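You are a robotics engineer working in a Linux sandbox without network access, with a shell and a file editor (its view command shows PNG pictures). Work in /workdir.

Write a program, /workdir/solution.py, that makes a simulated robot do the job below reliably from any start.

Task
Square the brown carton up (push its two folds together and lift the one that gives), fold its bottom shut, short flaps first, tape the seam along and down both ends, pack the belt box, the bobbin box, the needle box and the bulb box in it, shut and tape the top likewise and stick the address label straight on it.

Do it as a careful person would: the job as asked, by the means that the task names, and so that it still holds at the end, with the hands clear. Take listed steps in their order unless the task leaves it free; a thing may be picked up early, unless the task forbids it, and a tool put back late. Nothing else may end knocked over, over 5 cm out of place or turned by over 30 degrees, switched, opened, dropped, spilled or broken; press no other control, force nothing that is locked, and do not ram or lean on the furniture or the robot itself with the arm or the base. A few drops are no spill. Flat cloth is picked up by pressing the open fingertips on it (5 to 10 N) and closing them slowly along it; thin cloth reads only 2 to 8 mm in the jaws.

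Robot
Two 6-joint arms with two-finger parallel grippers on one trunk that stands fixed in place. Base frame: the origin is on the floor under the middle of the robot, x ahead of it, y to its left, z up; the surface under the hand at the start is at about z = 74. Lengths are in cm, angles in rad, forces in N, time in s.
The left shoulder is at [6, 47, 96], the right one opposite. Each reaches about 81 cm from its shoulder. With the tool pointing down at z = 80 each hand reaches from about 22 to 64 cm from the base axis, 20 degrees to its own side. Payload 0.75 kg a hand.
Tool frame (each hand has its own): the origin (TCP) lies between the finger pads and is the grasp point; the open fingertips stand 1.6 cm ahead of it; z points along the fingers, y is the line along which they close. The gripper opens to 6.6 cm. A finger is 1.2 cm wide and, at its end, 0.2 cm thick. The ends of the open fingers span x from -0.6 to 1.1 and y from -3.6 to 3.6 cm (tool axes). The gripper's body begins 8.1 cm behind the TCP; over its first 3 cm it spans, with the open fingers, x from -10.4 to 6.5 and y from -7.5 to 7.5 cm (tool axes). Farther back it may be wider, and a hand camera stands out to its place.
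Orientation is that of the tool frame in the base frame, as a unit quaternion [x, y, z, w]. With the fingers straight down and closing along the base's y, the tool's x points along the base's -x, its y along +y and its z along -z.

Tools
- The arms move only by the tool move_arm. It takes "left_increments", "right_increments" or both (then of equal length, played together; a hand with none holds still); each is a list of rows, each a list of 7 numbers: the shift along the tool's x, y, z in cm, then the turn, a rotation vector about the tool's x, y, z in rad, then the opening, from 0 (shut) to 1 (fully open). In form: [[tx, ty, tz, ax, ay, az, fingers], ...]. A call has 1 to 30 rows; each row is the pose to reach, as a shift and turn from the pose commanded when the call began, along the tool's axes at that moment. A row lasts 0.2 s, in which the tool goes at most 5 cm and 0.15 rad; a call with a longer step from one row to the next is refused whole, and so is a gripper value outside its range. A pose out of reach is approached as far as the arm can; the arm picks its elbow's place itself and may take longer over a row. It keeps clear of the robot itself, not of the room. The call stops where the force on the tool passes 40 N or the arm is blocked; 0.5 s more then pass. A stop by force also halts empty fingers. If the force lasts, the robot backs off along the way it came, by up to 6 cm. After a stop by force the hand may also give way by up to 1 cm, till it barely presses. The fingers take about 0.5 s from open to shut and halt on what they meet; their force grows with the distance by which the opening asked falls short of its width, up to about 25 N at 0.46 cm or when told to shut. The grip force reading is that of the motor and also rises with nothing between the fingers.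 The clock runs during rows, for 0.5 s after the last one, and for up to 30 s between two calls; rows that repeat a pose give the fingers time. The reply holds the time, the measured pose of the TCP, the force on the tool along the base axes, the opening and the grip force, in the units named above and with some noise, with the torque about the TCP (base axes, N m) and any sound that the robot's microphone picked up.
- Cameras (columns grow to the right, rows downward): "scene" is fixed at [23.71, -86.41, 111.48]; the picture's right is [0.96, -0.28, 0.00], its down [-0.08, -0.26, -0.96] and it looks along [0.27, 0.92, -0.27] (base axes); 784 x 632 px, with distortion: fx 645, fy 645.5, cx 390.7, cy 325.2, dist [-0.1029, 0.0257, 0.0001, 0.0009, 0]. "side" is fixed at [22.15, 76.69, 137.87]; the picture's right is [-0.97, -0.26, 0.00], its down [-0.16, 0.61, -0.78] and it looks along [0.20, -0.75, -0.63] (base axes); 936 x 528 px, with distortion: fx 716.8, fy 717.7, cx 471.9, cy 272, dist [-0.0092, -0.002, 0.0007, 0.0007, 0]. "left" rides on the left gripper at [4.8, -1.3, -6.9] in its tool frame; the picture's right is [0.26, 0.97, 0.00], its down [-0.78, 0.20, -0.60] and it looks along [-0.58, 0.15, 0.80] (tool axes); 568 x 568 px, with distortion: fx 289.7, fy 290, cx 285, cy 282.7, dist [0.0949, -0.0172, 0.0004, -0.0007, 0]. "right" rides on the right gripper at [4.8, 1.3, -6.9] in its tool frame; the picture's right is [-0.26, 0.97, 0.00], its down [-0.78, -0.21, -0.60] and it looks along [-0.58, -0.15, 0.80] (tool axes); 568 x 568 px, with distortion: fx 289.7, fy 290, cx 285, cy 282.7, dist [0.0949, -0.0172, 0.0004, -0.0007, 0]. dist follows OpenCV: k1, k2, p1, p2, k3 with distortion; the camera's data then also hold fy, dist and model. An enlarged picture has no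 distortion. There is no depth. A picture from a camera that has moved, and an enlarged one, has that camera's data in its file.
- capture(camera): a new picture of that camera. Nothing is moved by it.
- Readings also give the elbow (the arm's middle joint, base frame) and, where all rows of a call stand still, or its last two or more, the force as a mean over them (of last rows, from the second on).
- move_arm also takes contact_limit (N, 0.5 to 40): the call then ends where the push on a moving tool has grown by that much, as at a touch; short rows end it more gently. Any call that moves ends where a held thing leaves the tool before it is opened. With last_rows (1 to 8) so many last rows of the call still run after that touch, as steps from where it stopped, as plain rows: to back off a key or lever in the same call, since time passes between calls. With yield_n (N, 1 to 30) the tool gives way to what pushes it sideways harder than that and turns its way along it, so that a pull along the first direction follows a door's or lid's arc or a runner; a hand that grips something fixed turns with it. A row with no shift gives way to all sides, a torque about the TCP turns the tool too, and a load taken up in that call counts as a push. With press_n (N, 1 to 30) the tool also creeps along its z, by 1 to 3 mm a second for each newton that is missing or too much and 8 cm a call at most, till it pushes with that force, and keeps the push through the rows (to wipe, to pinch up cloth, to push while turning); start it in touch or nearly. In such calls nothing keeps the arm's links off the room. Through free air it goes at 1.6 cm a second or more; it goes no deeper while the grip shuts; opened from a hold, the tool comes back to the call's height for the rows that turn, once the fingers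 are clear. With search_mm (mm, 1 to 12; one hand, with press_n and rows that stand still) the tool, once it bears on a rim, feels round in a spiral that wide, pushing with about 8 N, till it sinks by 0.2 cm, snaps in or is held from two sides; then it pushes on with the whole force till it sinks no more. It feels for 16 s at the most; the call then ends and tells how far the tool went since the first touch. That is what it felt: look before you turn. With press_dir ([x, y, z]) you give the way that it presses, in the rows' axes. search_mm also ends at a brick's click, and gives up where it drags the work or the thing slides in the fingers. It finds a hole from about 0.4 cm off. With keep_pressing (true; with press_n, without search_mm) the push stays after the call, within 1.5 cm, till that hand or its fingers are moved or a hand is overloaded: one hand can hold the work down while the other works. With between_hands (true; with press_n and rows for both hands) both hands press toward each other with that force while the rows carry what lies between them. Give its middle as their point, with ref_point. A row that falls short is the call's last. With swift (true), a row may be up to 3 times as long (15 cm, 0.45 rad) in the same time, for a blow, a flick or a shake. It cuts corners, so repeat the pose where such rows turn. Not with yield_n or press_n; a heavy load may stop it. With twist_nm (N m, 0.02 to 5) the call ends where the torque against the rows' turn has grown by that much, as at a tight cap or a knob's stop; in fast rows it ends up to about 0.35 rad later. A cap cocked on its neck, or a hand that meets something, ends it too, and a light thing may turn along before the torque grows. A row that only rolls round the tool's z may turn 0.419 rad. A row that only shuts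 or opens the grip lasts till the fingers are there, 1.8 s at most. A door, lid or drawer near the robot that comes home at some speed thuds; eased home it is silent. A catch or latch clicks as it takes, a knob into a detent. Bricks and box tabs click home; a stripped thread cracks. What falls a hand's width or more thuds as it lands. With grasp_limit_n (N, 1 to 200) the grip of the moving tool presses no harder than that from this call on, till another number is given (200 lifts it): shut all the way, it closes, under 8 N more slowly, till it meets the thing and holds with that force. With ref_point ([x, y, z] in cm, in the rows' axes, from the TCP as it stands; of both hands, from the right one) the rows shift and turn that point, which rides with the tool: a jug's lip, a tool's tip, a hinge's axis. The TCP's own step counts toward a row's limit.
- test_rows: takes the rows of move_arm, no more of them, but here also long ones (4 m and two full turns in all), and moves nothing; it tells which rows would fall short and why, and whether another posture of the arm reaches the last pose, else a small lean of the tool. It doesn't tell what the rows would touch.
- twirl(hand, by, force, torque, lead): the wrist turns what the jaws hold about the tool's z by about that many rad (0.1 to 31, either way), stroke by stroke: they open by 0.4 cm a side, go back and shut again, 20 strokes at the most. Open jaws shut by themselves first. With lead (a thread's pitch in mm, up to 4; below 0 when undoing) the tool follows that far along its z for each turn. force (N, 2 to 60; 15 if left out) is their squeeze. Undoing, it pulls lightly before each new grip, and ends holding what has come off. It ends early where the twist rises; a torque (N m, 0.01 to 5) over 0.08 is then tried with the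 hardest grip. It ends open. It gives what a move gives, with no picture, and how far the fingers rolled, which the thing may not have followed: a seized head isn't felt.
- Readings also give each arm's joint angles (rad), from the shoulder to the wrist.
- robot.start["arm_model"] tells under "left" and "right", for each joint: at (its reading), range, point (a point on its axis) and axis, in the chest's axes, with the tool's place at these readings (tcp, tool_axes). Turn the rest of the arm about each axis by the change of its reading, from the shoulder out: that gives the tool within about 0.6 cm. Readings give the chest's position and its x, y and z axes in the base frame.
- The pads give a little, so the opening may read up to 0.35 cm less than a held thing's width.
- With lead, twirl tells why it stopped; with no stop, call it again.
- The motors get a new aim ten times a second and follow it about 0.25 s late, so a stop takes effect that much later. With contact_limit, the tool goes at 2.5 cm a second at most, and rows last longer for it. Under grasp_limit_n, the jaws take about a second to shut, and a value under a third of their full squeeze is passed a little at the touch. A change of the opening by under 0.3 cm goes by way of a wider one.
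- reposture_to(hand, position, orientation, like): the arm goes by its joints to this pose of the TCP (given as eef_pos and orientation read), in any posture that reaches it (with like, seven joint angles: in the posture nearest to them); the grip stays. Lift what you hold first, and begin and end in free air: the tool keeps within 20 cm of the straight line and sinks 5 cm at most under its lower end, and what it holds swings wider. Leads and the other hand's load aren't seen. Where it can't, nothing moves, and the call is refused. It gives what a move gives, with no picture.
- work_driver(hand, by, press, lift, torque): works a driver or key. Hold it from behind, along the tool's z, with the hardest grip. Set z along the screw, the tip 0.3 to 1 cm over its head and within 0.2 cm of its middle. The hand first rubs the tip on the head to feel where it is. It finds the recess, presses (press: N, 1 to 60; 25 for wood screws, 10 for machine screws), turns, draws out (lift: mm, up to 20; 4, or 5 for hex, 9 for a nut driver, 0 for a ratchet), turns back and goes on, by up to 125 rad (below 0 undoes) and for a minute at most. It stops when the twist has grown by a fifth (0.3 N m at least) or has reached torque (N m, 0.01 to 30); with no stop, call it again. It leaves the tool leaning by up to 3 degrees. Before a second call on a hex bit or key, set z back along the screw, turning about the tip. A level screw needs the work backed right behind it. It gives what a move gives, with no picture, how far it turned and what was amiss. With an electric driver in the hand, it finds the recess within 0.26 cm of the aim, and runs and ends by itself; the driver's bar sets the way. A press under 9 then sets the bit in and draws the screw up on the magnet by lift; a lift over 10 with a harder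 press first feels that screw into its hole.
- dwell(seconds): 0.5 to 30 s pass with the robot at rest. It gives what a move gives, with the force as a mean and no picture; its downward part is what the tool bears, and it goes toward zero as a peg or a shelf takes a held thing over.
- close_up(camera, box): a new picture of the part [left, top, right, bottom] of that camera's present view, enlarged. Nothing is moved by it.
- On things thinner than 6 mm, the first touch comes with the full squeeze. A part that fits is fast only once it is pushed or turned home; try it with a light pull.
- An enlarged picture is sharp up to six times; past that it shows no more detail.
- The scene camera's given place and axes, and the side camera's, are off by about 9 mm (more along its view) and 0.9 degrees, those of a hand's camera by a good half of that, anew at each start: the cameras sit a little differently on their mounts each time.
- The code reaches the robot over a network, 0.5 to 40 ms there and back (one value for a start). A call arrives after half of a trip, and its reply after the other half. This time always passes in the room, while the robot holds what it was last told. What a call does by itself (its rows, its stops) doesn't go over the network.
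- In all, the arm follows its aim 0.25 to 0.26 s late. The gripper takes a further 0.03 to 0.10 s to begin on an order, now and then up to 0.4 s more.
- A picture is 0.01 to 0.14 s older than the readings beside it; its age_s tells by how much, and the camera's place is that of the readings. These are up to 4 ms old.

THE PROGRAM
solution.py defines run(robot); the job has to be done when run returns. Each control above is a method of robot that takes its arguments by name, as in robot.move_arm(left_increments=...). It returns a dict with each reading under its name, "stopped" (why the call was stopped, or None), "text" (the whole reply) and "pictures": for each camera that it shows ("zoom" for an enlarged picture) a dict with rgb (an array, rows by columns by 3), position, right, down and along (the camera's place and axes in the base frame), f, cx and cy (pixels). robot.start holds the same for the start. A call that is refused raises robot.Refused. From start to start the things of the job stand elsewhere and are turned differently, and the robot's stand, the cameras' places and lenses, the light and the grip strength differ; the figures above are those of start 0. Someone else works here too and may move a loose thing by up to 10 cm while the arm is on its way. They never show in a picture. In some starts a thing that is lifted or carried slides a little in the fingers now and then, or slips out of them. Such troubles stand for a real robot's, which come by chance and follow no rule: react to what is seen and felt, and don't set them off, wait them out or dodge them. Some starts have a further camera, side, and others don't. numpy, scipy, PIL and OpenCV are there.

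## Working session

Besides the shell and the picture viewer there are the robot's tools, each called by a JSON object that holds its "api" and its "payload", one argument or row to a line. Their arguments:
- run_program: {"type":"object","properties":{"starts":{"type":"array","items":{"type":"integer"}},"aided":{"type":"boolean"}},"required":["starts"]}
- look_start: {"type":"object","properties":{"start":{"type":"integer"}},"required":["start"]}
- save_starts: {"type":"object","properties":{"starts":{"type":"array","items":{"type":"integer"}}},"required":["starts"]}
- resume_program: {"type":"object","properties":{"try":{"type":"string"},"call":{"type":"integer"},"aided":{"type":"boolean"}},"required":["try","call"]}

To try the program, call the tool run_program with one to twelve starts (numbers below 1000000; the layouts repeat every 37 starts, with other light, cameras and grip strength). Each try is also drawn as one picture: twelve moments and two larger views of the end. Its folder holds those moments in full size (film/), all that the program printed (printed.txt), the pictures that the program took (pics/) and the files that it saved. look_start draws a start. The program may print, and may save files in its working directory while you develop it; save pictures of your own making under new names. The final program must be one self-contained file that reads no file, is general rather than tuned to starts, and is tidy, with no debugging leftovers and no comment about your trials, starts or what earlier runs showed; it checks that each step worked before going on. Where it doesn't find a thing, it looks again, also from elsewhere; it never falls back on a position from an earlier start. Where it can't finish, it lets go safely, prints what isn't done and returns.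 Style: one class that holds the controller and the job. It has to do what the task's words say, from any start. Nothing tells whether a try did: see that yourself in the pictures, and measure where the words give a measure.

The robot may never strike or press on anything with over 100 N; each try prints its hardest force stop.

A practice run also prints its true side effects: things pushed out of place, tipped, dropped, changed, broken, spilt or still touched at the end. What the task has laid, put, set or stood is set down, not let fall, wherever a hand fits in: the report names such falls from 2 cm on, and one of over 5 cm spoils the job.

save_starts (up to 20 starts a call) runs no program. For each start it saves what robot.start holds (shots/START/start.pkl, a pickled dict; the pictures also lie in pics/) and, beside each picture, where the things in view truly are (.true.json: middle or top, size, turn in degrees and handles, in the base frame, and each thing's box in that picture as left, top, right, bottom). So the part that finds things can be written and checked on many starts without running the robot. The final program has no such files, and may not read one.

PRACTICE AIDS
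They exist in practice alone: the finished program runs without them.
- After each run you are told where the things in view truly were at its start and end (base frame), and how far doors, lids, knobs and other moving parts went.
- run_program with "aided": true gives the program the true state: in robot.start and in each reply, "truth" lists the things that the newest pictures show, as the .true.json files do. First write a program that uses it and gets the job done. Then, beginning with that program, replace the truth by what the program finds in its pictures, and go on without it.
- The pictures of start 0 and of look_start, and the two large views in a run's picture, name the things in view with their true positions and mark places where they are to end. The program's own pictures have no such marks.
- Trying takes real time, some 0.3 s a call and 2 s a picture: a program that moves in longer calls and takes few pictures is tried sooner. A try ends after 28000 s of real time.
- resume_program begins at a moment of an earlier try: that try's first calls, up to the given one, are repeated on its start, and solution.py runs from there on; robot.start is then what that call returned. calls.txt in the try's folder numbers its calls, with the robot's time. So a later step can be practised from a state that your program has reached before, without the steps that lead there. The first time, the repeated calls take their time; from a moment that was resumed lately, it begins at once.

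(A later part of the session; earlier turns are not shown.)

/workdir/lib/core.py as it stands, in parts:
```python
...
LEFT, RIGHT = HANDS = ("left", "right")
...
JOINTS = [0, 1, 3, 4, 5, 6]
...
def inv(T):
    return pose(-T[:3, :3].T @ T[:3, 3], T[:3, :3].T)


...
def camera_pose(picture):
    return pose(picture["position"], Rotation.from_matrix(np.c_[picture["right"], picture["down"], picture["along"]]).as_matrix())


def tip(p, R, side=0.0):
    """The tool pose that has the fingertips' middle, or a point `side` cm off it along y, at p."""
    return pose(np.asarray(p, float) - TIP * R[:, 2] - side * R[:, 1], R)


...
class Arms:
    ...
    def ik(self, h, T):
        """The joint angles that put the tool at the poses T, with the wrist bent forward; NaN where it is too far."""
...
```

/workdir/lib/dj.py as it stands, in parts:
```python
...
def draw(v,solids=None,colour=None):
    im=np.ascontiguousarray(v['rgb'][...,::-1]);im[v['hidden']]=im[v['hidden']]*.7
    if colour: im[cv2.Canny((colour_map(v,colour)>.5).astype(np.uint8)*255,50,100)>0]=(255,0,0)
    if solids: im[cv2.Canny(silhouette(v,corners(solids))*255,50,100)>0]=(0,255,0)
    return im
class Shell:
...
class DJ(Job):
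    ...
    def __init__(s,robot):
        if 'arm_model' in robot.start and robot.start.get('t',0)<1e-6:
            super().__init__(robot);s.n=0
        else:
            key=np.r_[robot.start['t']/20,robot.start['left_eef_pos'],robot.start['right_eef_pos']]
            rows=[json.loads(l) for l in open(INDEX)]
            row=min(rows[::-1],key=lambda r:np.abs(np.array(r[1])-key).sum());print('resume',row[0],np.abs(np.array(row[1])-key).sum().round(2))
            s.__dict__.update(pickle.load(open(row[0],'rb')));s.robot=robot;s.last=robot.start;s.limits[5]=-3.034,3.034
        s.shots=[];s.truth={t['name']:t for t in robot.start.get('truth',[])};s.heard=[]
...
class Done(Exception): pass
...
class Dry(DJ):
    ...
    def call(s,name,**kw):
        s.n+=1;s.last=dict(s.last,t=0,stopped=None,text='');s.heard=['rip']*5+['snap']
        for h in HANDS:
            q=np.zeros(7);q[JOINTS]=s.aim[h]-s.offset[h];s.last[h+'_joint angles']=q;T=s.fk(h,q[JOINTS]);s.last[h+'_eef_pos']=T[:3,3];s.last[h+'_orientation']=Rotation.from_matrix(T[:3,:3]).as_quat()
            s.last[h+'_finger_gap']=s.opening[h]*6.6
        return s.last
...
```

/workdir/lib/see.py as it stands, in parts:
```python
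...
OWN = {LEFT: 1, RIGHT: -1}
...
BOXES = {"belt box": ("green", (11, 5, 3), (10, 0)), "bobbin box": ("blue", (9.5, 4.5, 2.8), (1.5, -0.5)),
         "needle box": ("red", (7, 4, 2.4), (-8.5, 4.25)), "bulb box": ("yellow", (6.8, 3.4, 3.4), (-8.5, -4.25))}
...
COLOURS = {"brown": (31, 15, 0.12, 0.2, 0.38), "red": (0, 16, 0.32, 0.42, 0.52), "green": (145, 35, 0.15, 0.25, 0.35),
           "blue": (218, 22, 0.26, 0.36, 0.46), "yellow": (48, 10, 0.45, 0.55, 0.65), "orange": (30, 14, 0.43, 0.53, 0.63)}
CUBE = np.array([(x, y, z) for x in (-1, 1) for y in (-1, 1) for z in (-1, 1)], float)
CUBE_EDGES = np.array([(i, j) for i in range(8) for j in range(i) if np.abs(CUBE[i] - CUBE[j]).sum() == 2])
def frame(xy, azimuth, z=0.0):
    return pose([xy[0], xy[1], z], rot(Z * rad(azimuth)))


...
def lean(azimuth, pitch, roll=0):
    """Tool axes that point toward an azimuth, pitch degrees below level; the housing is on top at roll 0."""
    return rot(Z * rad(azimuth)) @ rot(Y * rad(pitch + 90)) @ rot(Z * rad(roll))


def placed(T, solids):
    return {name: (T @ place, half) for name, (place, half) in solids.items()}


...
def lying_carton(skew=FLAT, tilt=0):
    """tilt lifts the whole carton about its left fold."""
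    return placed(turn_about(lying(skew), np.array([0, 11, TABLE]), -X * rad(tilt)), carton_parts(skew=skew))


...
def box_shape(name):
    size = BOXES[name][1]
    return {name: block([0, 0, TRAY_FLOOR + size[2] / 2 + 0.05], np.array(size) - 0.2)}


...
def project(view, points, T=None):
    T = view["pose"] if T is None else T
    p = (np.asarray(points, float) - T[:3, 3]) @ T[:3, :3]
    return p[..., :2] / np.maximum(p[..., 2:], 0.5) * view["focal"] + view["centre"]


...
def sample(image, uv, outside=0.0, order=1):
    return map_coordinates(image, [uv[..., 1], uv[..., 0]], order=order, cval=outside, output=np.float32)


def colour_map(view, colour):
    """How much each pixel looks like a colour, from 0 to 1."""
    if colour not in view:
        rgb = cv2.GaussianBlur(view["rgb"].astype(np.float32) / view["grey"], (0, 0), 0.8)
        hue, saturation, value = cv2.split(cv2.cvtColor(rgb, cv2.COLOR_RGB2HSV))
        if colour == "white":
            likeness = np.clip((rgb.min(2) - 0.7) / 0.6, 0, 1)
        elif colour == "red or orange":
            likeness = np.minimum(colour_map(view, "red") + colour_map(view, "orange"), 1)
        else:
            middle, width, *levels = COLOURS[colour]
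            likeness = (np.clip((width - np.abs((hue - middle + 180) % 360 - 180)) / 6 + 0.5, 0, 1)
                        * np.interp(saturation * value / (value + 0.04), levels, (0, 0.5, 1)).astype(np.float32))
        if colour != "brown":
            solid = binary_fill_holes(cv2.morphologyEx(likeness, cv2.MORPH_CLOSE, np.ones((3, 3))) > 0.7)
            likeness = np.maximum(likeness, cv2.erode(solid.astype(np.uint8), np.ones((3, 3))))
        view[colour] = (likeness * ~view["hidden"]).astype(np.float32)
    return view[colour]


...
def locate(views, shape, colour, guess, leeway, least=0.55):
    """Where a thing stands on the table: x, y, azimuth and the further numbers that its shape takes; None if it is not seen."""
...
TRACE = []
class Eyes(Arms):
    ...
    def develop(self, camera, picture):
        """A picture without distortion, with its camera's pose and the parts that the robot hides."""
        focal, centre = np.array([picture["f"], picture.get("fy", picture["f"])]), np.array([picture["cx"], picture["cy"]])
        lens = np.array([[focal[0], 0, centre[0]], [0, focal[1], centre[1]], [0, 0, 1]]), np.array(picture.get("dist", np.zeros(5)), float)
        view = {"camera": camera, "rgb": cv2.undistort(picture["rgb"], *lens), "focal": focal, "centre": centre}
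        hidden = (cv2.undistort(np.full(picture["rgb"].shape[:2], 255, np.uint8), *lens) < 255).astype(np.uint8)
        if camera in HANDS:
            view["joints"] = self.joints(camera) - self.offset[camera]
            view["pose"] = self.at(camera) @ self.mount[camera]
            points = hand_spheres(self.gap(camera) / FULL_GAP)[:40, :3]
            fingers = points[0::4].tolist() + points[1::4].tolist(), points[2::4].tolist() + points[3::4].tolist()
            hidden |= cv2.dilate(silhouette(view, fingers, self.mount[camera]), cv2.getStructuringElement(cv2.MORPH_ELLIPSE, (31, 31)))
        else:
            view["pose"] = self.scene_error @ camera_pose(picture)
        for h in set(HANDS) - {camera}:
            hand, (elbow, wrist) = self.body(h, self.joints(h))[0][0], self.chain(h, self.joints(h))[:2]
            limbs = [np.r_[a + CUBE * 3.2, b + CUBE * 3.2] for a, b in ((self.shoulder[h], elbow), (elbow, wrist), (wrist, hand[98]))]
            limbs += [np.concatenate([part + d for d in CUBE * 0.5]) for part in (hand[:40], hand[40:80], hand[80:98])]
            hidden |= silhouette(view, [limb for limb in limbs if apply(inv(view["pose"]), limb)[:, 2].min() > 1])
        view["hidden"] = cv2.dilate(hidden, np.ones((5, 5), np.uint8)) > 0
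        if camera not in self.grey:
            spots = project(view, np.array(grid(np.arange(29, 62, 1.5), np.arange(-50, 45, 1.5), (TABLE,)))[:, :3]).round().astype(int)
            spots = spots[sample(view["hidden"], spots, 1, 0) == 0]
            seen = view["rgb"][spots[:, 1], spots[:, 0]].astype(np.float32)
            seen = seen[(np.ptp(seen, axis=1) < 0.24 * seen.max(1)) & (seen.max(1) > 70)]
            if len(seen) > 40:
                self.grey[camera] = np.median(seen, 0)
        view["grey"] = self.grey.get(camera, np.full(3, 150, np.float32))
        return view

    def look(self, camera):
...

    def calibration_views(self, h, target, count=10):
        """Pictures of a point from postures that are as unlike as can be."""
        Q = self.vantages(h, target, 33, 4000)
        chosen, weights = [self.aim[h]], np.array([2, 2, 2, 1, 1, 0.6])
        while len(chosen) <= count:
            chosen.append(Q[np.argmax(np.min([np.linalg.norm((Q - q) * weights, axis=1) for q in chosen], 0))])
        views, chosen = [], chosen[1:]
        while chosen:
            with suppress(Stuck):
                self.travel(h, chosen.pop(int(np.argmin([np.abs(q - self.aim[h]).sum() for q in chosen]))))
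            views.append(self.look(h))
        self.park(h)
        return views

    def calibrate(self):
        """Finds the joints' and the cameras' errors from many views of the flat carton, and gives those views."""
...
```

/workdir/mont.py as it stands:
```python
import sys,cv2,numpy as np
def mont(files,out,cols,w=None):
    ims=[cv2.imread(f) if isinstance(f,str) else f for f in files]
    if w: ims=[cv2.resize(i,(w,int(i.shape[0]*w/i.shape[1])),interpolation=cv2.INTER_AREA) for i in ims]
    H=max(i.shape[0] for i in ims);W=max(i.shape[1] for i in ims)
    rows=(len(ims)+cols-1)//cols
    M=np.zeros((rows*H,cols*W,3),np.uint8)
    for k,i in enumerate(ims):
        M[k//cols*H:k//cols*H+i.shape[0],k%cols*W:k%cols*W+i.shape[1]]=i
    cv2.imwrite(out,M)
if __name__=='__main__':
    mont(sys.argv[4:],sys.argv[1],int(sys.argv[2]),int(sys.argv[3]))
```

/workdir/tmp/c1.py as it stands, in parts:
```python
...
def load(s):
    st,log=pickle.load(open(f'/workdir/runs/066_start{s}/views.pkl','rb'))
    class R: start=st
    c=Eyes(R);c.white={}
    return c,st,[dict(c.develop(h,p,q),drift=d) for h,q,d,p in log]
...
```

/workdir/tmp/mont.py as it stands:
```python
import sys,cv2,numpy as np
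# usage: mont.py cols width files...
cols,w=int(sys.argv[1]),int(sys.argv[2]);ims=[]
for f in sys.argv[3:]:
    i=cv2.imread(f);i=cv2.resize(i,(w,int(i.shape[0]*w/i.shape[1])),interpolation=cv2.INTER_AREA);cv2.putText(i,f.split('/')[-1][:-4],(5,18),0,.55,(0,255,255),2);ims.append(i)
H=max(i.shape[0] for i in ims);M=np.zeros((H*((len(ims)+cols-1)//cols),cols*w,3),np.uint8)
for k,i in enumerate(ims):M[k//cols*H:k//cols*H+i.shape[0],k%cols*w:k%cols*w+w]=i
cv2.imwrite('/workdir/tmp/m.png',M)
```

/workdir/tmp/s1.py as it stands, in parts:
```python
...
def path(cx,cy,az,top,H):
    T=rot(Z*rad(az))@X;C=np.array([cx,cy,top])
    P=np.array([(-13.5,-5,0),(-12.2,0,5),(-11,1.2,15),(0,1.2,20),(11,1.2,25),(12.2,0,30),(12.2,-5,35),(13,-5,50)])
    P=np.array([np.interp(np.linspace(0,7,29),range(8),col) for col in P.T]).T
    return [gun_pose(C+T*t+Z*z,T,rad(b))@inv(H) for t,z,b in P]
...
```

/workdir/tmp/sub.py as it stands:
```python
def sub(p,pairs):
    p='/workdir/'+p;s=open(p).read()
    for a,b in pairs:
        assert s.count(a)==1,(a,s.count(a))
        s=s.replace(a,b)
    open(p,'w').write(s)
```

```bash
cd /workdir && cat > tmp/expo.py <<'E'
import glob,cv2,numpy as np,os,re,json
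rows={}
for d in glob.glob('shots/*')+glob.glob('runs/11[2-9]_start*'):
    n=int(re.findall(r'\d+$',d)[0]);r=[]
    for c in('left','right','scene'):
        f=glob.glob(d+f'/pics/000_{c}.png')
        if not f: break
        im=cv2.imread(f[0]);g=im.max(2);r.append((np.percentile(g,50),np.percentile(g,90),(g>=254).mean()))
    else: rows[n]=r
for n in sorted(rows): print(n,' | '.join('%3d %3d %.2f'%x for x in rows[n]))
E
python tmp/expo.py; cat runs/116_start62/pics/000_left.json runs/116_start61/pics/000_left.json; python tmp/mont.py 3 520 runs/116_start62/pics/{000,008,020}_left.png runs/116_start61/pics/000_left.png runs/116_start62/pics/{000,039}_right.png
```

```text
0 118 167 0.00 | 158 186 0.00 |  86 192 0.00
1 101 201 0.00 | 142 172 0.00 |  85 194 0.04
2 110 187 0.00 | 175 212 0.00 | 102 195 0.02
3  89 181 0.00 | 148 172 0.00 |  97 193 0.04
4 121 193 0.00 | 139 167 0.00 |  85 189 0.00
5 129 181 0.00 | 136 176 0.00 |  80 187 0.00
6 129 206 0.00 | 124 169 0.00 | 115 212 0.03
7  92 204 0.00 | 128 154 0.00 | 104 182 0.00
8 120 173 0.00 | 121 167 0.00 |  88 187 0.00
9  98 202 0.00 | 140 167 0.00 |  92 212 0.01
10 138 198 0.00 | 172 200 0.00 | 125 211 0.01
11  67 159 0.00 | 128 199 0.00 |  77 175 0.02
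12 133 184 0.00 | 113 157 0.00 | 103 172 0.00
13 116 224 0.02 | 155 183 0.00 | 129 196 0.02
14 143 199 0.00 | 127 172 0.00 | 101 219 0.04
15 125 199 0.00 | 145 171 0.00 |  83 174 0.00
16 110 214 0.00 | 124 150 0.00 | 137 209 0.02
17 108 230 0.03 | 131 186 0.00 |  92 204 0.02
18 102 196 0.00 | 150 180 0.00 |  88 189 0.06
19 118 177 0.00 | 137 174 0.00 |  95 173 0.00
20  84 180 0.00 | 138 204 0.00 | 127 184 0.01
21  93 171 0.00 | 153 178 0.00 |  92 192 0.00
22 122 174 0.00 | 146 176 0.00 | 125 181 0.02
23  76 170 0.00 | 156 177 0.00 |  94 204 0.04
24 146 226 0.02 | 123 183 0.00 | 116 191 0.01
25 129 183 0.00 | 156 186 0.00 |  86 195 0.03
26 131 189 0.00 | 149 177 0.00 |  89 185 0.01
27  95 174 0.00 | 170 200 0.00 | 119 172 0.00
28 127 195 0.00 | 130 180 0.00 |  83 196 0.02
29  92 194 0.00 | 161 195 0.00 |  84 189 0.00
30  92 185 0.00 | 146 180 0.00 | 127 179 0.01
31 148 213 0.01 | 164 192 0.00 |  91 201 0.03
32 139 189 0.00 | 173 199 0.00 |  91 187 0.02
33 103 220 0.02 | 186 215 0.01 | 113 208 0.02
34 113 175 0.00 | 154 183 0.00 |  77 174 0.00
35  80 170 0.00 | 183 217 0.01 | 122 186 0.00
36 135 209 0.00 | 139 172 0.00 |  88 188 0.01
37 126 182 0.00 | 178 204 0.01 | 103 201 0.00
38 112 209 0.00 | 146 208 0.00 | 101 240 0.04
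39 105 220 0.00 | 164 195 0.01 | 101 194 0.00
40 138 203 0.00 | 148 182 0.00 |  91 193 0.00
41  94 197 0.00 | 168 200 0.00 | 134 200 0.03
42 150 212 0.01 | 142 169 0.00 | 117 170 0.01
43 107 214 0.02 | 145 167 0.00 |  87 214 0.01
44 100 216 0.01 | 162 194 0.00 | 101 238 0.05
45 132 186 0.00 | 140 164 0.00 | 137 192 0.02
46 148 205 0.00 | 168 198 0.00 |  97 212 0.04
47  98 184 0.00 | 144 166 0.00 | 109 233 0.05
48  95 193 0.00 | 154 211 0.00 |  92 211 0.03
49  95 201 0.00 |  97 147 0.00 |  88 196 0.05
50  88 195 0.00 | 173 202 0.00 |  93 205 0.05
51 148 202 0.00 | 188 216 0.00 |  84 178 0.00
52 120 171 0.00 | 147 173 0.00 | 119 182 0.00
53 127 194 0.00 | 150 187 0.00 |  94 209 0.03
54  92 197 0.00 | 138 182 0.00 | 135 193 0.02
55 107 203 0.00 | 147 168 0.00 | 119 169 0.00
56 124 199 0.00 | 164 202 0.00 | 108 204 0.03
57 107 175 0.00 | 130 172 0.00 | 126 185 0.01
58 119 253 0.09 | 131 164 0.00 |  74 173 0.00
59 119 211 0.00 | 164 197 0.00 | 119 191 0.01
60  94 195 0.00 | 159 188 0.00 | 130 191 0.00
61 146 201 0.00 | 138 191 0.00 |  83 192 0.00
62 253 255 0.47 | 143 181 0.00 |  84 191 0.00
63  92 198 0.00 | 129 167 0.00 |  85 182 0.00
64 123 217 0.01 | 142 169 0.00 |  87 189 0.03
65  93 194 0.00 | 154 184 0.00 |  90 215 0.04
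100  88 195 0.00 | 159 195 0.00 |  94 222 0.04
101 155 218 0.01 | 158 205 0.00 | 128 190 0.01
102 127 179 0.00 | 128 167 0.00 | 113 163 0.01
103 124 200 0.00 | 172 206 0.00 | 129 185 0.00
104 137 206 0.00 | 175 208 0.01 | 110 203 0.01
105 141 195 0.00 | 132 204 0.00 | 116 175 0.00
106  94 208 0.01 | 180 207 0.00 |  77 182 0.00
107  87 201 0.00 | 163 188 0.00 | 108 188 0.00
108 104 206 0.00 | 151 177 0.00 |  92 215 0.03
109 106 212 0.00 | 156 186 0.01 | 118 195 0.00
110 110 199 0.00 | 152 189 0.00 |  81 192 0.03
111 103 210 0.01 | 120 141 0.00 |  60 141 0.00
112 134 208 0.01 | 124 189 0.00 |  92 188 0.00
113 101 199 0.00 | 154 182 0.00 |  98 215 0.03
114 130 193 0.00 | 152 224 0.00 | 114 175 0.00
115 102 200 0.00 | 155 186 0.00 | 101 187 0.02
116 132 193 0.00 | 166 199 0.00 |  91 210 0.03
117 105 218 0.01 | 141 195 0.00 |  94 201 0.03
118 114 202 0.00 | 148 179 0.00 | 103 179 0.00
119 121 178 0.00 | 146 168 0.00 | 107 196 0.00
{"position": [32.6, 17.44, 103.94], "right": [-0.2531, 0.9673, 0.0167], "down": [0.7856, 0.1954, 0.587], "along": [0.5645, 0.1618, -0.8094], "f": 289.7, "cx": 285.0, "cy": 282.7, "fy": 290.0, "dist": [0.0949, -0.0172, 0.0004, -0.0007, 0], "model": "radial", "age_s": 0.132}{"position": [32.32, 17.88, 106.24], "right": [-0.2527, 0.9674, 0.0164], "down": [0.7861, 0.1954, 0.5864], "along": [0.5641, 0.161, -0.8098], "f": 289.7, "cx": 285.0, "cy": 282.7, "fy": 290.0, "dist": [0.0949, -0.0172, 0.0004, -0.0007, 0], "model": "radial", "age_s": 0.024}
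```

View /workdir/tmp/m.png

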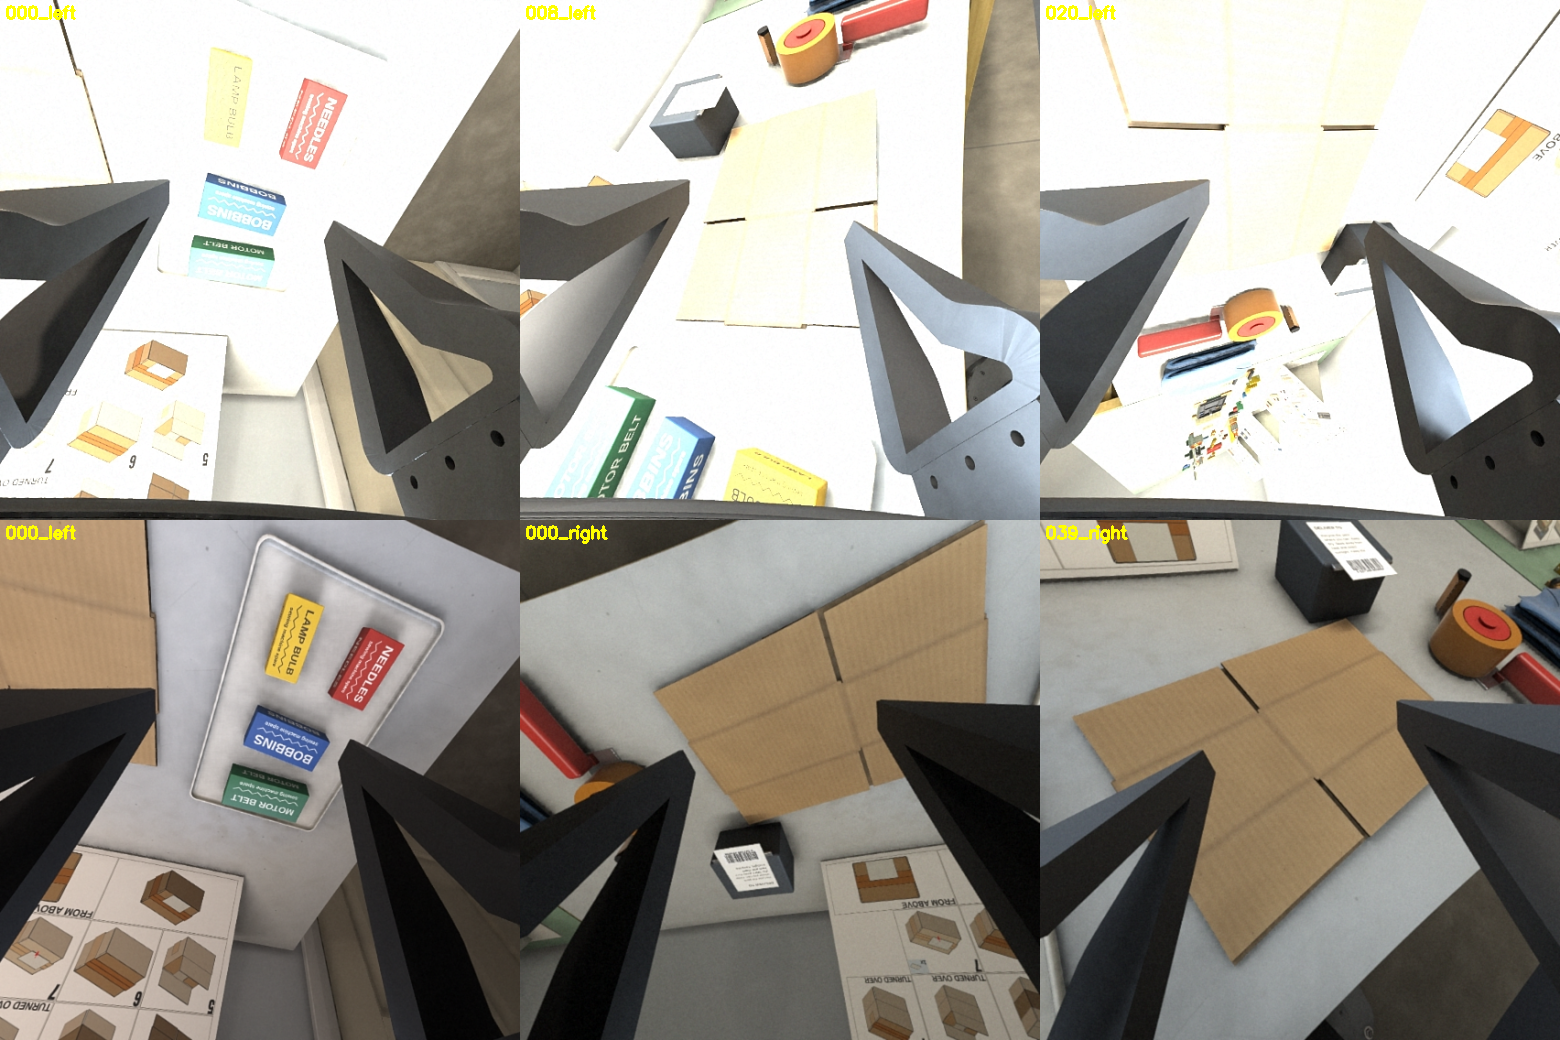

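```bash
cd /workdir && cat > tmp/px.py <<'E'
import cv2,numpy as np
def px(f,**pts):
    im=cv2.imread(f)[...,::-1];print(f[-30:])
    for n,(x,y) in pts.items():
        x,y=int(x*568/520),int(y*568/520);p=im[y-3:y+4,x-3:x+4].reshape(-1,3);print('   ',n,np.median(p,0),p.std(0).round(1))
P='runs/116_start62/pics/'
px(P+'000_left.png',table=(400,120),carton=(40,120),yellow=(218,110),red=(335,100),blue=(215,200),blueside=(215,180),green=(200,270),floor=(480,150),finger=(100,200))
px(P+'008_left.png',table=(100,60),carton=(280,170),carton2=(260,280),roll=(290,70),rolltop=(305,48),handle=(360,20),core=(285,32),yellow=(240,465),feeder=(180,135),label=(170,100))
px(P+'020_left.png',carton=(250,60),carton2=(250,200),handle=(140,340),roll=(215,300),rolltop=(195,330))
px('runs/116_start61/pics/000_left.png',table=(450,40),carton=(60,100),yellow=(310,85),red=(385,115),blue=(270,200),green=(240,265),floor=(500,180))
px(P+'039_right.png',table=(100,130),carton=(300,200),roll=(420,145),rolltop=(460,125),handle=(490,160),core=(440,95),feeder=(290,90),label=(300,20))
E
python tmp/px.py; cat dev_solution.py; cat build.py; cat dryall.sh
```

```text
/116_start62/pics/000_left.png
    table [254. 255. 255.] [1.2 1.2 1.2]
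    carton [255. 255. 255.] [0.9 1.  1. ]
    yellow [255. 255. 202.] [1.4 1.4 3.8]
    red [255. 249. 246.] [ 8.4 41.4 46.5]
    blue [199. 254. 254.] [19.1  3.5  3.3]
    blueside [ 91. 114. 153.] [4.6 5.6 9.8]
    green [248. 255. 255.] [7.2 2.4 2.3]
    floor [133. 123. 105.] [2.  2.2 2. ]
    finger [110. 110. 106.] [2.9 2.4 3.3]
/116_start62/pics/008_left.png
    table [255. 255. 255.] [1.3 1.4 1.2]
    carton [255. 254. 230.] [1.4 1.4 2.3]
    carton2 [255. 255. 248.] [0.8 0.9 2.8]
    roll [197. 137.  82.] [5.7 3.3 2.6]
    rolltop [204. 142.  86.] [3.2 3.  2.8]
    handle [225.  97.  87.] [3.8 2.6 2.6]
    core [255. 158. 136.] [37.6 44.9 41.5]
    yellow [255. 255. 163.] [ 1.4  1.1 11.7]
    feeder [ 99. 102. 103.] [3.1 3.5 4. ]
    label [255. 255. 255.] [1.2 1.5 1.4]
/116_start62/pics/020_left.png
    carton [255. 255. 251.] [0.6 1.1 2.9]
    carton2 [255. 255. 240.] [0.8 0.3 1.7]
    handle [254. 115. 103.] [6.8 8.4 7.1]
    roll [222. 154.  92.] [5.8 4.  2.7]
    rolltop [255. 253. 121.] [12.  36.4 18.3]
/116_start61/pics/000_left.png
    table [169. 169. 175.] [1.5 1.4 1.5]
    carton [181. 148. 112.] [2.2 1.8 1.8]
    yellow [236. 195.  71.] [15.3 12.3  5.1]
    red [127.  79.  76.] [21.3 21.9 23.2]
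    blue [ 74. 100. 164.] [26.2 25.3 25.6]
    green [ 91. 127. 109.] [39.9 35.  37.2]
    floor [58. 51. 45.] [1.4 1.4 1.2]
116_start62/pics/039_right.png
    table [168. 169. 163.] [1.7 1.5 1.7]
    carton [162. 133.  95.] [2.5 2.2 2.4]
    roll [78. 53. 30.] [2.2 2.1 2.1]
    rolltop [175. 113.  47.] [3.2 1.8 3.3]
    handle [91. 36. 31.] [2.7 2.  2.1]
    core [182.  63.  54.] [15.   8.2  8.3]
    feeder [21. 21. 19.] [2.8 2.9 2.7]
    label [255. 252. 243.] [ 9.  10.6 12. ]
import sys; sys.path.insert(0,'/workdir/lib')
from dj import *
def run(robot):
    c=DJ(robot);c.guns=1;c.watch=1;c.loud=True;c.shoot='all';c.patience=3;c.quiet=True
    c.drive()
"""Merges lib/core.py, see.py and job.py into one tidy file: python build.py [out]"""
import ast,re,sys
DEV={'mark','say','boxes','save','trouble','sketch'}
HEAD='''"""Squares a flat carton up, shuts and tapes its bottom, packs four boxes in it, shuts and tapes its top and labels it.

Poses are 4 x 4 matrices in the base frame; lengths are in cm and the angles of shapes and ways in degrees. Things are
found by fitting their outlines to the camera pictures. The soft arms push by being aimed past what they touch.
"""
import re
from collections import Counter
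from contextlib import suppress
from functools import partial

import cv2
import numpy as np
from scipy.ndimage import binary_fill_holes, map_coordinates
from scipy.spatial.transform import Rotation
'''
consts,funcs,attrs,inits,methods=[],[],[],[],[]
for name in('core','see','job'):
    src=open(f'/workdir/lib/{name}.py').read();tree=ast.parse(src);drop=set()
    for n in ast.walk(tree):
        if isinstance(n,ast.Expr) and isinstance(n.value,ast.Call) and isinstance(n.value.func,ast.Attribute) and isinstance(n.value.func.value,ast.Name):
            f=n.value.func
            if (f.value.id=='self' and f.attr in DEV) or f.value.id=='TRACE': drop|=set(range(n.lineno,n.end_lineno+1))
        if isinstance(n,ast.FunctionDef) and n.name in DEV: drop|=set(range(n.lineno,n.end_lineno+1))
    L=src.split('\n');text=lambda a,b:'\n'.join(L[i-1] for i in range(a,b+1) if i not in drop)
    top=[];end=0
    for n in tree.body:
        if isinstance(n,ast.ClassDef):
            if n.name!='Stuck':
                first=n.body[0]
                if isinstance(first,ast.FunctionDef) and first.name=='__init__':
                    inits.append(re.sub(r' *super\(\).__init__.*\n','',text(first.lineno+1,first.end_lineno)));start=first.end_lineno+1
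                else: start=first.lineno
                methods.append(text(start,n.end_lineno).strip('\n'))
        elif not isinstance(n,(ast.Import,ast.ImportFrom)) and not L[n.lineno-1].startswith('TRACE'):
            chunk=text(end+1,n.end_lineno).strip('\n')
            top.append((isinstance(n,ast.FunctionDef),chunk))
        end=n.end_lineno
    funcs.append(top)
out=HEAD
for top in funcs:
    before=True
    for isdef,chunk in top:
        out+=('\n\n' if isdef or before else '')+chunk+'\n';before=isdef
out=out.replace(HEAD+'\n\n',HEAD+'\n')
out+='\n\nclass Packer:\n    """Moves the arms, finds the things and does the job."""\n\n    def __init__(self, robot):\n'+'\n'.join(inits)+'\n\n'+'\n\n'.join(methods)
out+='\n\n\ndef run(robot):\n    Packer(robot).work()\n'
out=out.replace('Stuck','RuntimeError')
compile(out,'solution.py','exec')
open(sys.argv[1] if len(sys.argv)>1 else '/workdir/solution.py','w').write(out);print(len(out.split('\n')),'lines, widest',max(map(len,out.split('\n'))))
#!/bin/bash
cd /workdir; export OMP_NUM_THREADS=1 OPENBLAS_NUM_THREADS=1
L=${@:-$(ls tmp/surveys | sed 's/.pkl//')}
mkdir -p tmp/dry; echo $L | tr ' ' '\n' | xargs -P2 -I{} sh -c 'python dry.py tmp/surveys/{}.pkl > tmp/dry/{}.txt 2>&1'
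for i in $L; do echo "$i $(grep -E 'Could not|   at |Error|tight|real' tmp/dry/$i.txt | tr -s ' ' | tr '\n' '|' | cut -c1-200)"; done
```

```bash
cd /workdir && cp lib/see.py lib/see_v10.py && cat tmp/sub.py && python - <<'E'
import sys; sys.path.insert(0,'tmp')
from sub import sub
sub('lib/see.py',[('''            middle, width, *levels = COLOURS[colour]
''','''            middle, width, *levels = COLOURS[colour]
            if view["dazzled"]:
                clipped = value > 0.985
                width, saturation = width + 22 * clipped, np.where(clipped, np.interp(saturation, *WASHED_OUT[colour]), saturation)
'''),
('''        view["grey"] = self.grey.get(camera, np.full(3, 150, np.float32))
''','''        view["grey"] = self.grey.get(camera, np.full(3, 150, np.float32))
        view["dazzled"] = view["grey"].min() > 250
'''),
('''CUBE = np''','''# the saturations that are left of a colour where it is clipped in an overexposed picture, and those that they stand for
WASHED_OUT = {colour: (faint, COLOURS[colour][2:]) for colour, faint in {
    "brown": (0.008, 0.02, 0.04), "green": (0.008, 0.02, 0.04), "blue": (0.03, 0.07, 0.12), "red": (0.15, 0.22, 0.3),
    "yellow": (0.1, 0.15, 0.2), "orange": (0.25, 0.33, 0.42)}.items()}
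CUBE = np''')])
E
cat > tmp/cal62.py <<'E'
import sys,pickle,glob,json,os; sys.path.insert(0,'/workdir/lib')
from dj import *
D=sys.argv[1];gain=dict(a.split('=') for a in sys.argv[2:])
class Off(Eyes):
    def __init__(s):
        super().__init__(Shell(pickle.load(open('/workdir/shots/25/start.pkl','rb'))));s.last=dict(s.last)
        s.files={c:[f for f in sorted(glob.glob(f'{D}/pics/*_{c}.png')) if not os.path.basename(f).startswith('000')] for c in('left','right','scene')};s.m0=dict(s.mount);s.V=[]
    def park(s,h): 
        s.put(h,tip([33, 36 * OWN[h], 103], lean(-25 * OWN[h], 70)))
    def put(s,h,T):
        q=np.zeros(7);q[JOINTS]=s.ik(h,T);s.last[h+'_joint angles']=q;s.last[h+'_eef_pos']=T[:3,3];s.last[h+'_orientation']=Rotation.from_matrix(T[:3,:3]).as_quat()
    def look(s,c):
        f=s.files[c].pop(0);p=json.load(open(f[:-4]+'.json'));p['rgb']=np.clip(cv2.imread(f)[...,::-1]*float(gain.get(c,1)),0,255).astype(np.uint8)
        if c in HANDS: s.put(c,camera_pose(p)@inv(s.m0[c]))
        v=s.develop(c,p);s.V.append(v);return v
    def calibration_views(s,h,target):
        if len(s.V)>20: raise Done()
        V=[s.look(h) for i in range(10)];s.park(h);return V
c=Off();t=time.time()
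try: c.calibrate()
except Done: print('FAILED')
_,x,tally=[t for t in see.TRACE if isinstance(t,tuple) and t[0]=='calibration'][0]
print(time.time()-t,c.grey);print(tally.T);np.set_printoptions(precision=2)
print('carton',x[:3]);print('mounts',np.c_[x[3:21].reshape(3,6)[:,:3],np.degrees(x[3:21].reshape(3,6)[:,3:])]);print('offs',np.degrees(x[21:].reshape(2,6)))
S=placed(frame(x[:2],x[2]),lying_carton());h=[k for k in HANDS if c.grey[k].min()>250] or ['left']
ims=[cv2.resize(draw(v,S,'brown'),(390,390),interpolation=cv2.INTER_AREA) for v in c.V if v['camera']==h[0]][:10]
cv2.imwrite('/workdir/tmp/m.png',np.vstack([np.hstack((ims+ims)[i:i+4]) for i in(0,4,8)]))
pickle.dump((c.mount,c.offset,c.V),open('/workdir/tmp/cal.pkl','wb'))
E
python tmp/cal62.py runs/116_start62
```

```text
def sub(p,pairs):
    p='/workdir/'+p;s=open(p).read()
    for a,b in pairs:
        assert s.count(a)==1,(a,s.count(a))
        s=s.replace(a,b)
    open(p,'w').write(s)
1.9176743030548096 {'scene': array([164., 165., 158.], dtype=float32), 'left': array([255., 254., 253.], dtype=float32), 'right': array([129. , 129.5, 124.5], dtype=float32)}
[[ 90 143  83 180  52  75  78  82 145 138 154 198 136  84  99 137 138  84 178  92 129]
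 [133 173 104 189 102  90  80  82 189 167 154 198 136  95 105 155 138  85 178  92 129]]
carton [43.5  -5.96  8.29]
mounts [[ 0.24  0.08 -0.89 -0.54  0.65  0.47]
 [ 0.16 -0.19  0.88  0.62  0.22  0.21]
 [ 0.43  0.62 -0.23 -0.14 -0.54  0.04]]
offs [[ 0.38 -0.11 -0.22 -1.61  1.33 -1.03]
 [ 0.75 -0.04 -0.25 -2.18  1.28  2.26]]
```

View /workdir/tmp/m.png

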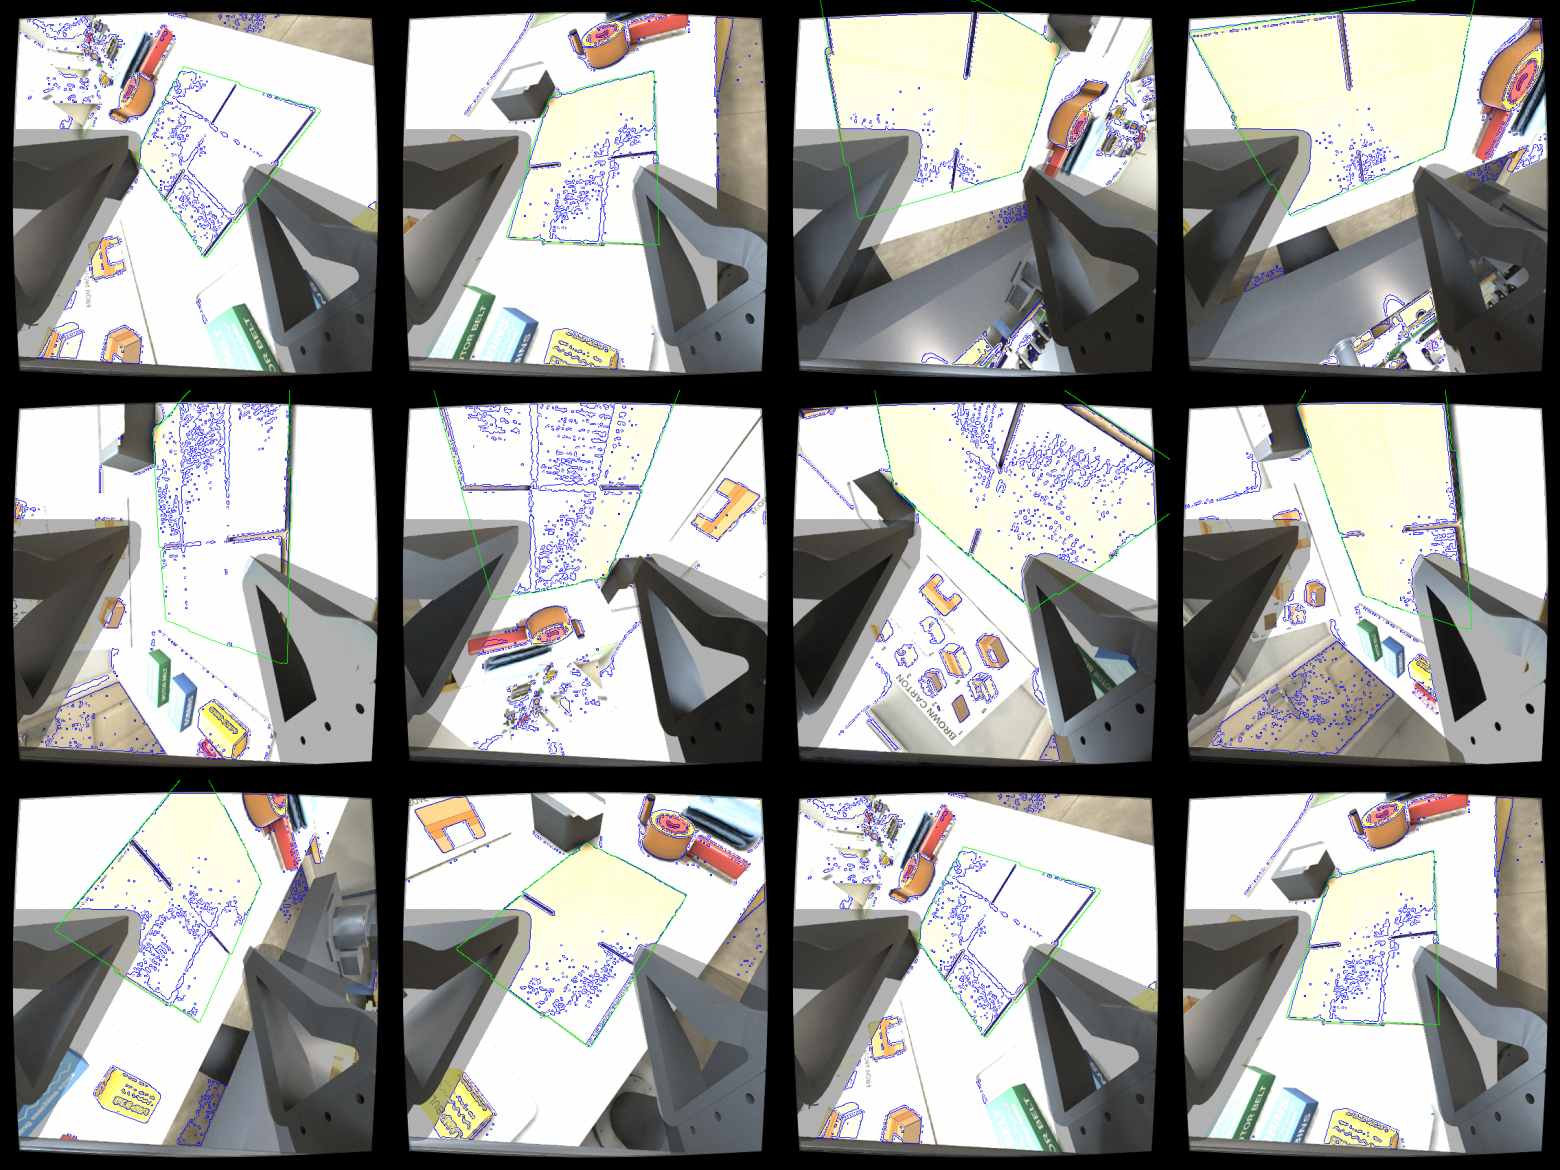

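```bash
cd /workdir && cat > tmp/box62.py <<'E'
import sys,pickle,json; sys.path.insert(0,'/workdir/lib')
from dj import *
mount,offset,V=pickle.load(open('/workdir/tmp/cal.pkl','rb'))
T={"belt box":(54.8,20.5,-1),"bobbin box":(46.2,20.5,-6),"needle box":(36.5,25.7,85),"bulb box":(36.0,17.3,90)}
cam=sys.argv[1];ims=[]
L=[v for v in V if v['camera']==cam]
if cam=='left':
    p=json.load(open('runs/116_start62/pics/000_left.json'));p['rgb']=cv2.imread('runs/116_start62/pics/000_left.png')[...,::-1]
    c=Eyes(Shell(pickle.load(open('/workdir/shots/25/start.pkl','rb'))));c.last=dict(c.last);P=camera_pose(p)@inv(c.mount[LEFT]);c.mount,c.offset=mount,offset;c.grey={'left':L[0]['grey']}
    q=np.zeros(7);q[JOINTS]=c.ik(LEFT,P)-0;c.offset={h:np.zeros(6) for h in HANDS};q[JOINTS]=c.ik(LEFT,P);c.offset=offset
    c.last['left_joint angles']=q;c.last['left_eef_pos']=P[:3,3];c.last['left_orientation']=Rotation.from_matrix(P[:3,:3]).as_quat();L.insert(0,c.develop('left',p))
for v in L:
    for k in list(v):
        if k in COLOURS: del v[k]
for n,t in T.items():
    t=(t[0],t[1],t[2]+90 if n in('belt box','bobbin box') else t[2]-90);k=0
    for i,v in enumerate(L):
        uv=project(v,[[*t[:2],77]])
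        if sample(v['hidden'],uv,1,0)[0]: continue
        x=locate([v,V[20+1] if len(V)>21 else V[-1]][:1],lambda:box_shape(n),BOXES[n][0],np.array(t)+[.7,-.5,3],(12,12,30))
        print(n,i,None if x is None else x-t,see.TRACE[-2 if x is not None else -1][1][0][1].ravel())
        if k<5:
            im=draw(v,None if x is None else placed(frame(x[:2],x[2]),box_shape(n)),BOXES[n][0]);u,w=np.clip(uv[0],90,478).astype(int);ims.append(cv2.resize(im[w-90:w+90,u-90:u+90],(300,300)));k+=1
    ims+=[np.zeros((300,300,3),np.uint8)]*(5-k)
cv2.imwrite('/workdir/tmp/m.png',np.vstack([np.hstack(ims[i:i+5]) for i in range(0,20,5)]))
E
python tmp/box62.py left
```

```text
belt box 0 [-0.6  0.2  1.1] [38 38]
belt box 2 [-1.   0.1  1.2] [21 26]
belt box 5 [ 0.3 -0.3 -0.9] [29 29]
belt box 8 [-0.7 -0.1  0.2] [20 22]
bobbin box 0 [-0.2  0.1  0.1] [34 43]
bobbin box 2 [-0.8 -0.   0.8] [29 34]
bobbin box 5 [ 0.1 -0.4 -0.7] [27 29]
bobbin box 8 [-0.6 -0.3 -0.5] [14 22]
needle box 0 [-0.2 -0.1  0.1] [35 43]
needle box 8 None [ 6 17]
bulb box 0 [-0.3  0.1  0.5] [46 46]
bulb box 2 [-0.5 -0.3  0.5] [25 31]
bulb box 5 [ 0.2 -0.5  0.7] [27 34]
bulb box 8 [-0.8 -0.9  3. ] [13 14]
bulb box 9 [-0.1 -0.6  0.7] [35 35]
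bulb box 10 [ 0.1 -0.3 -0.3] [22 30]
```

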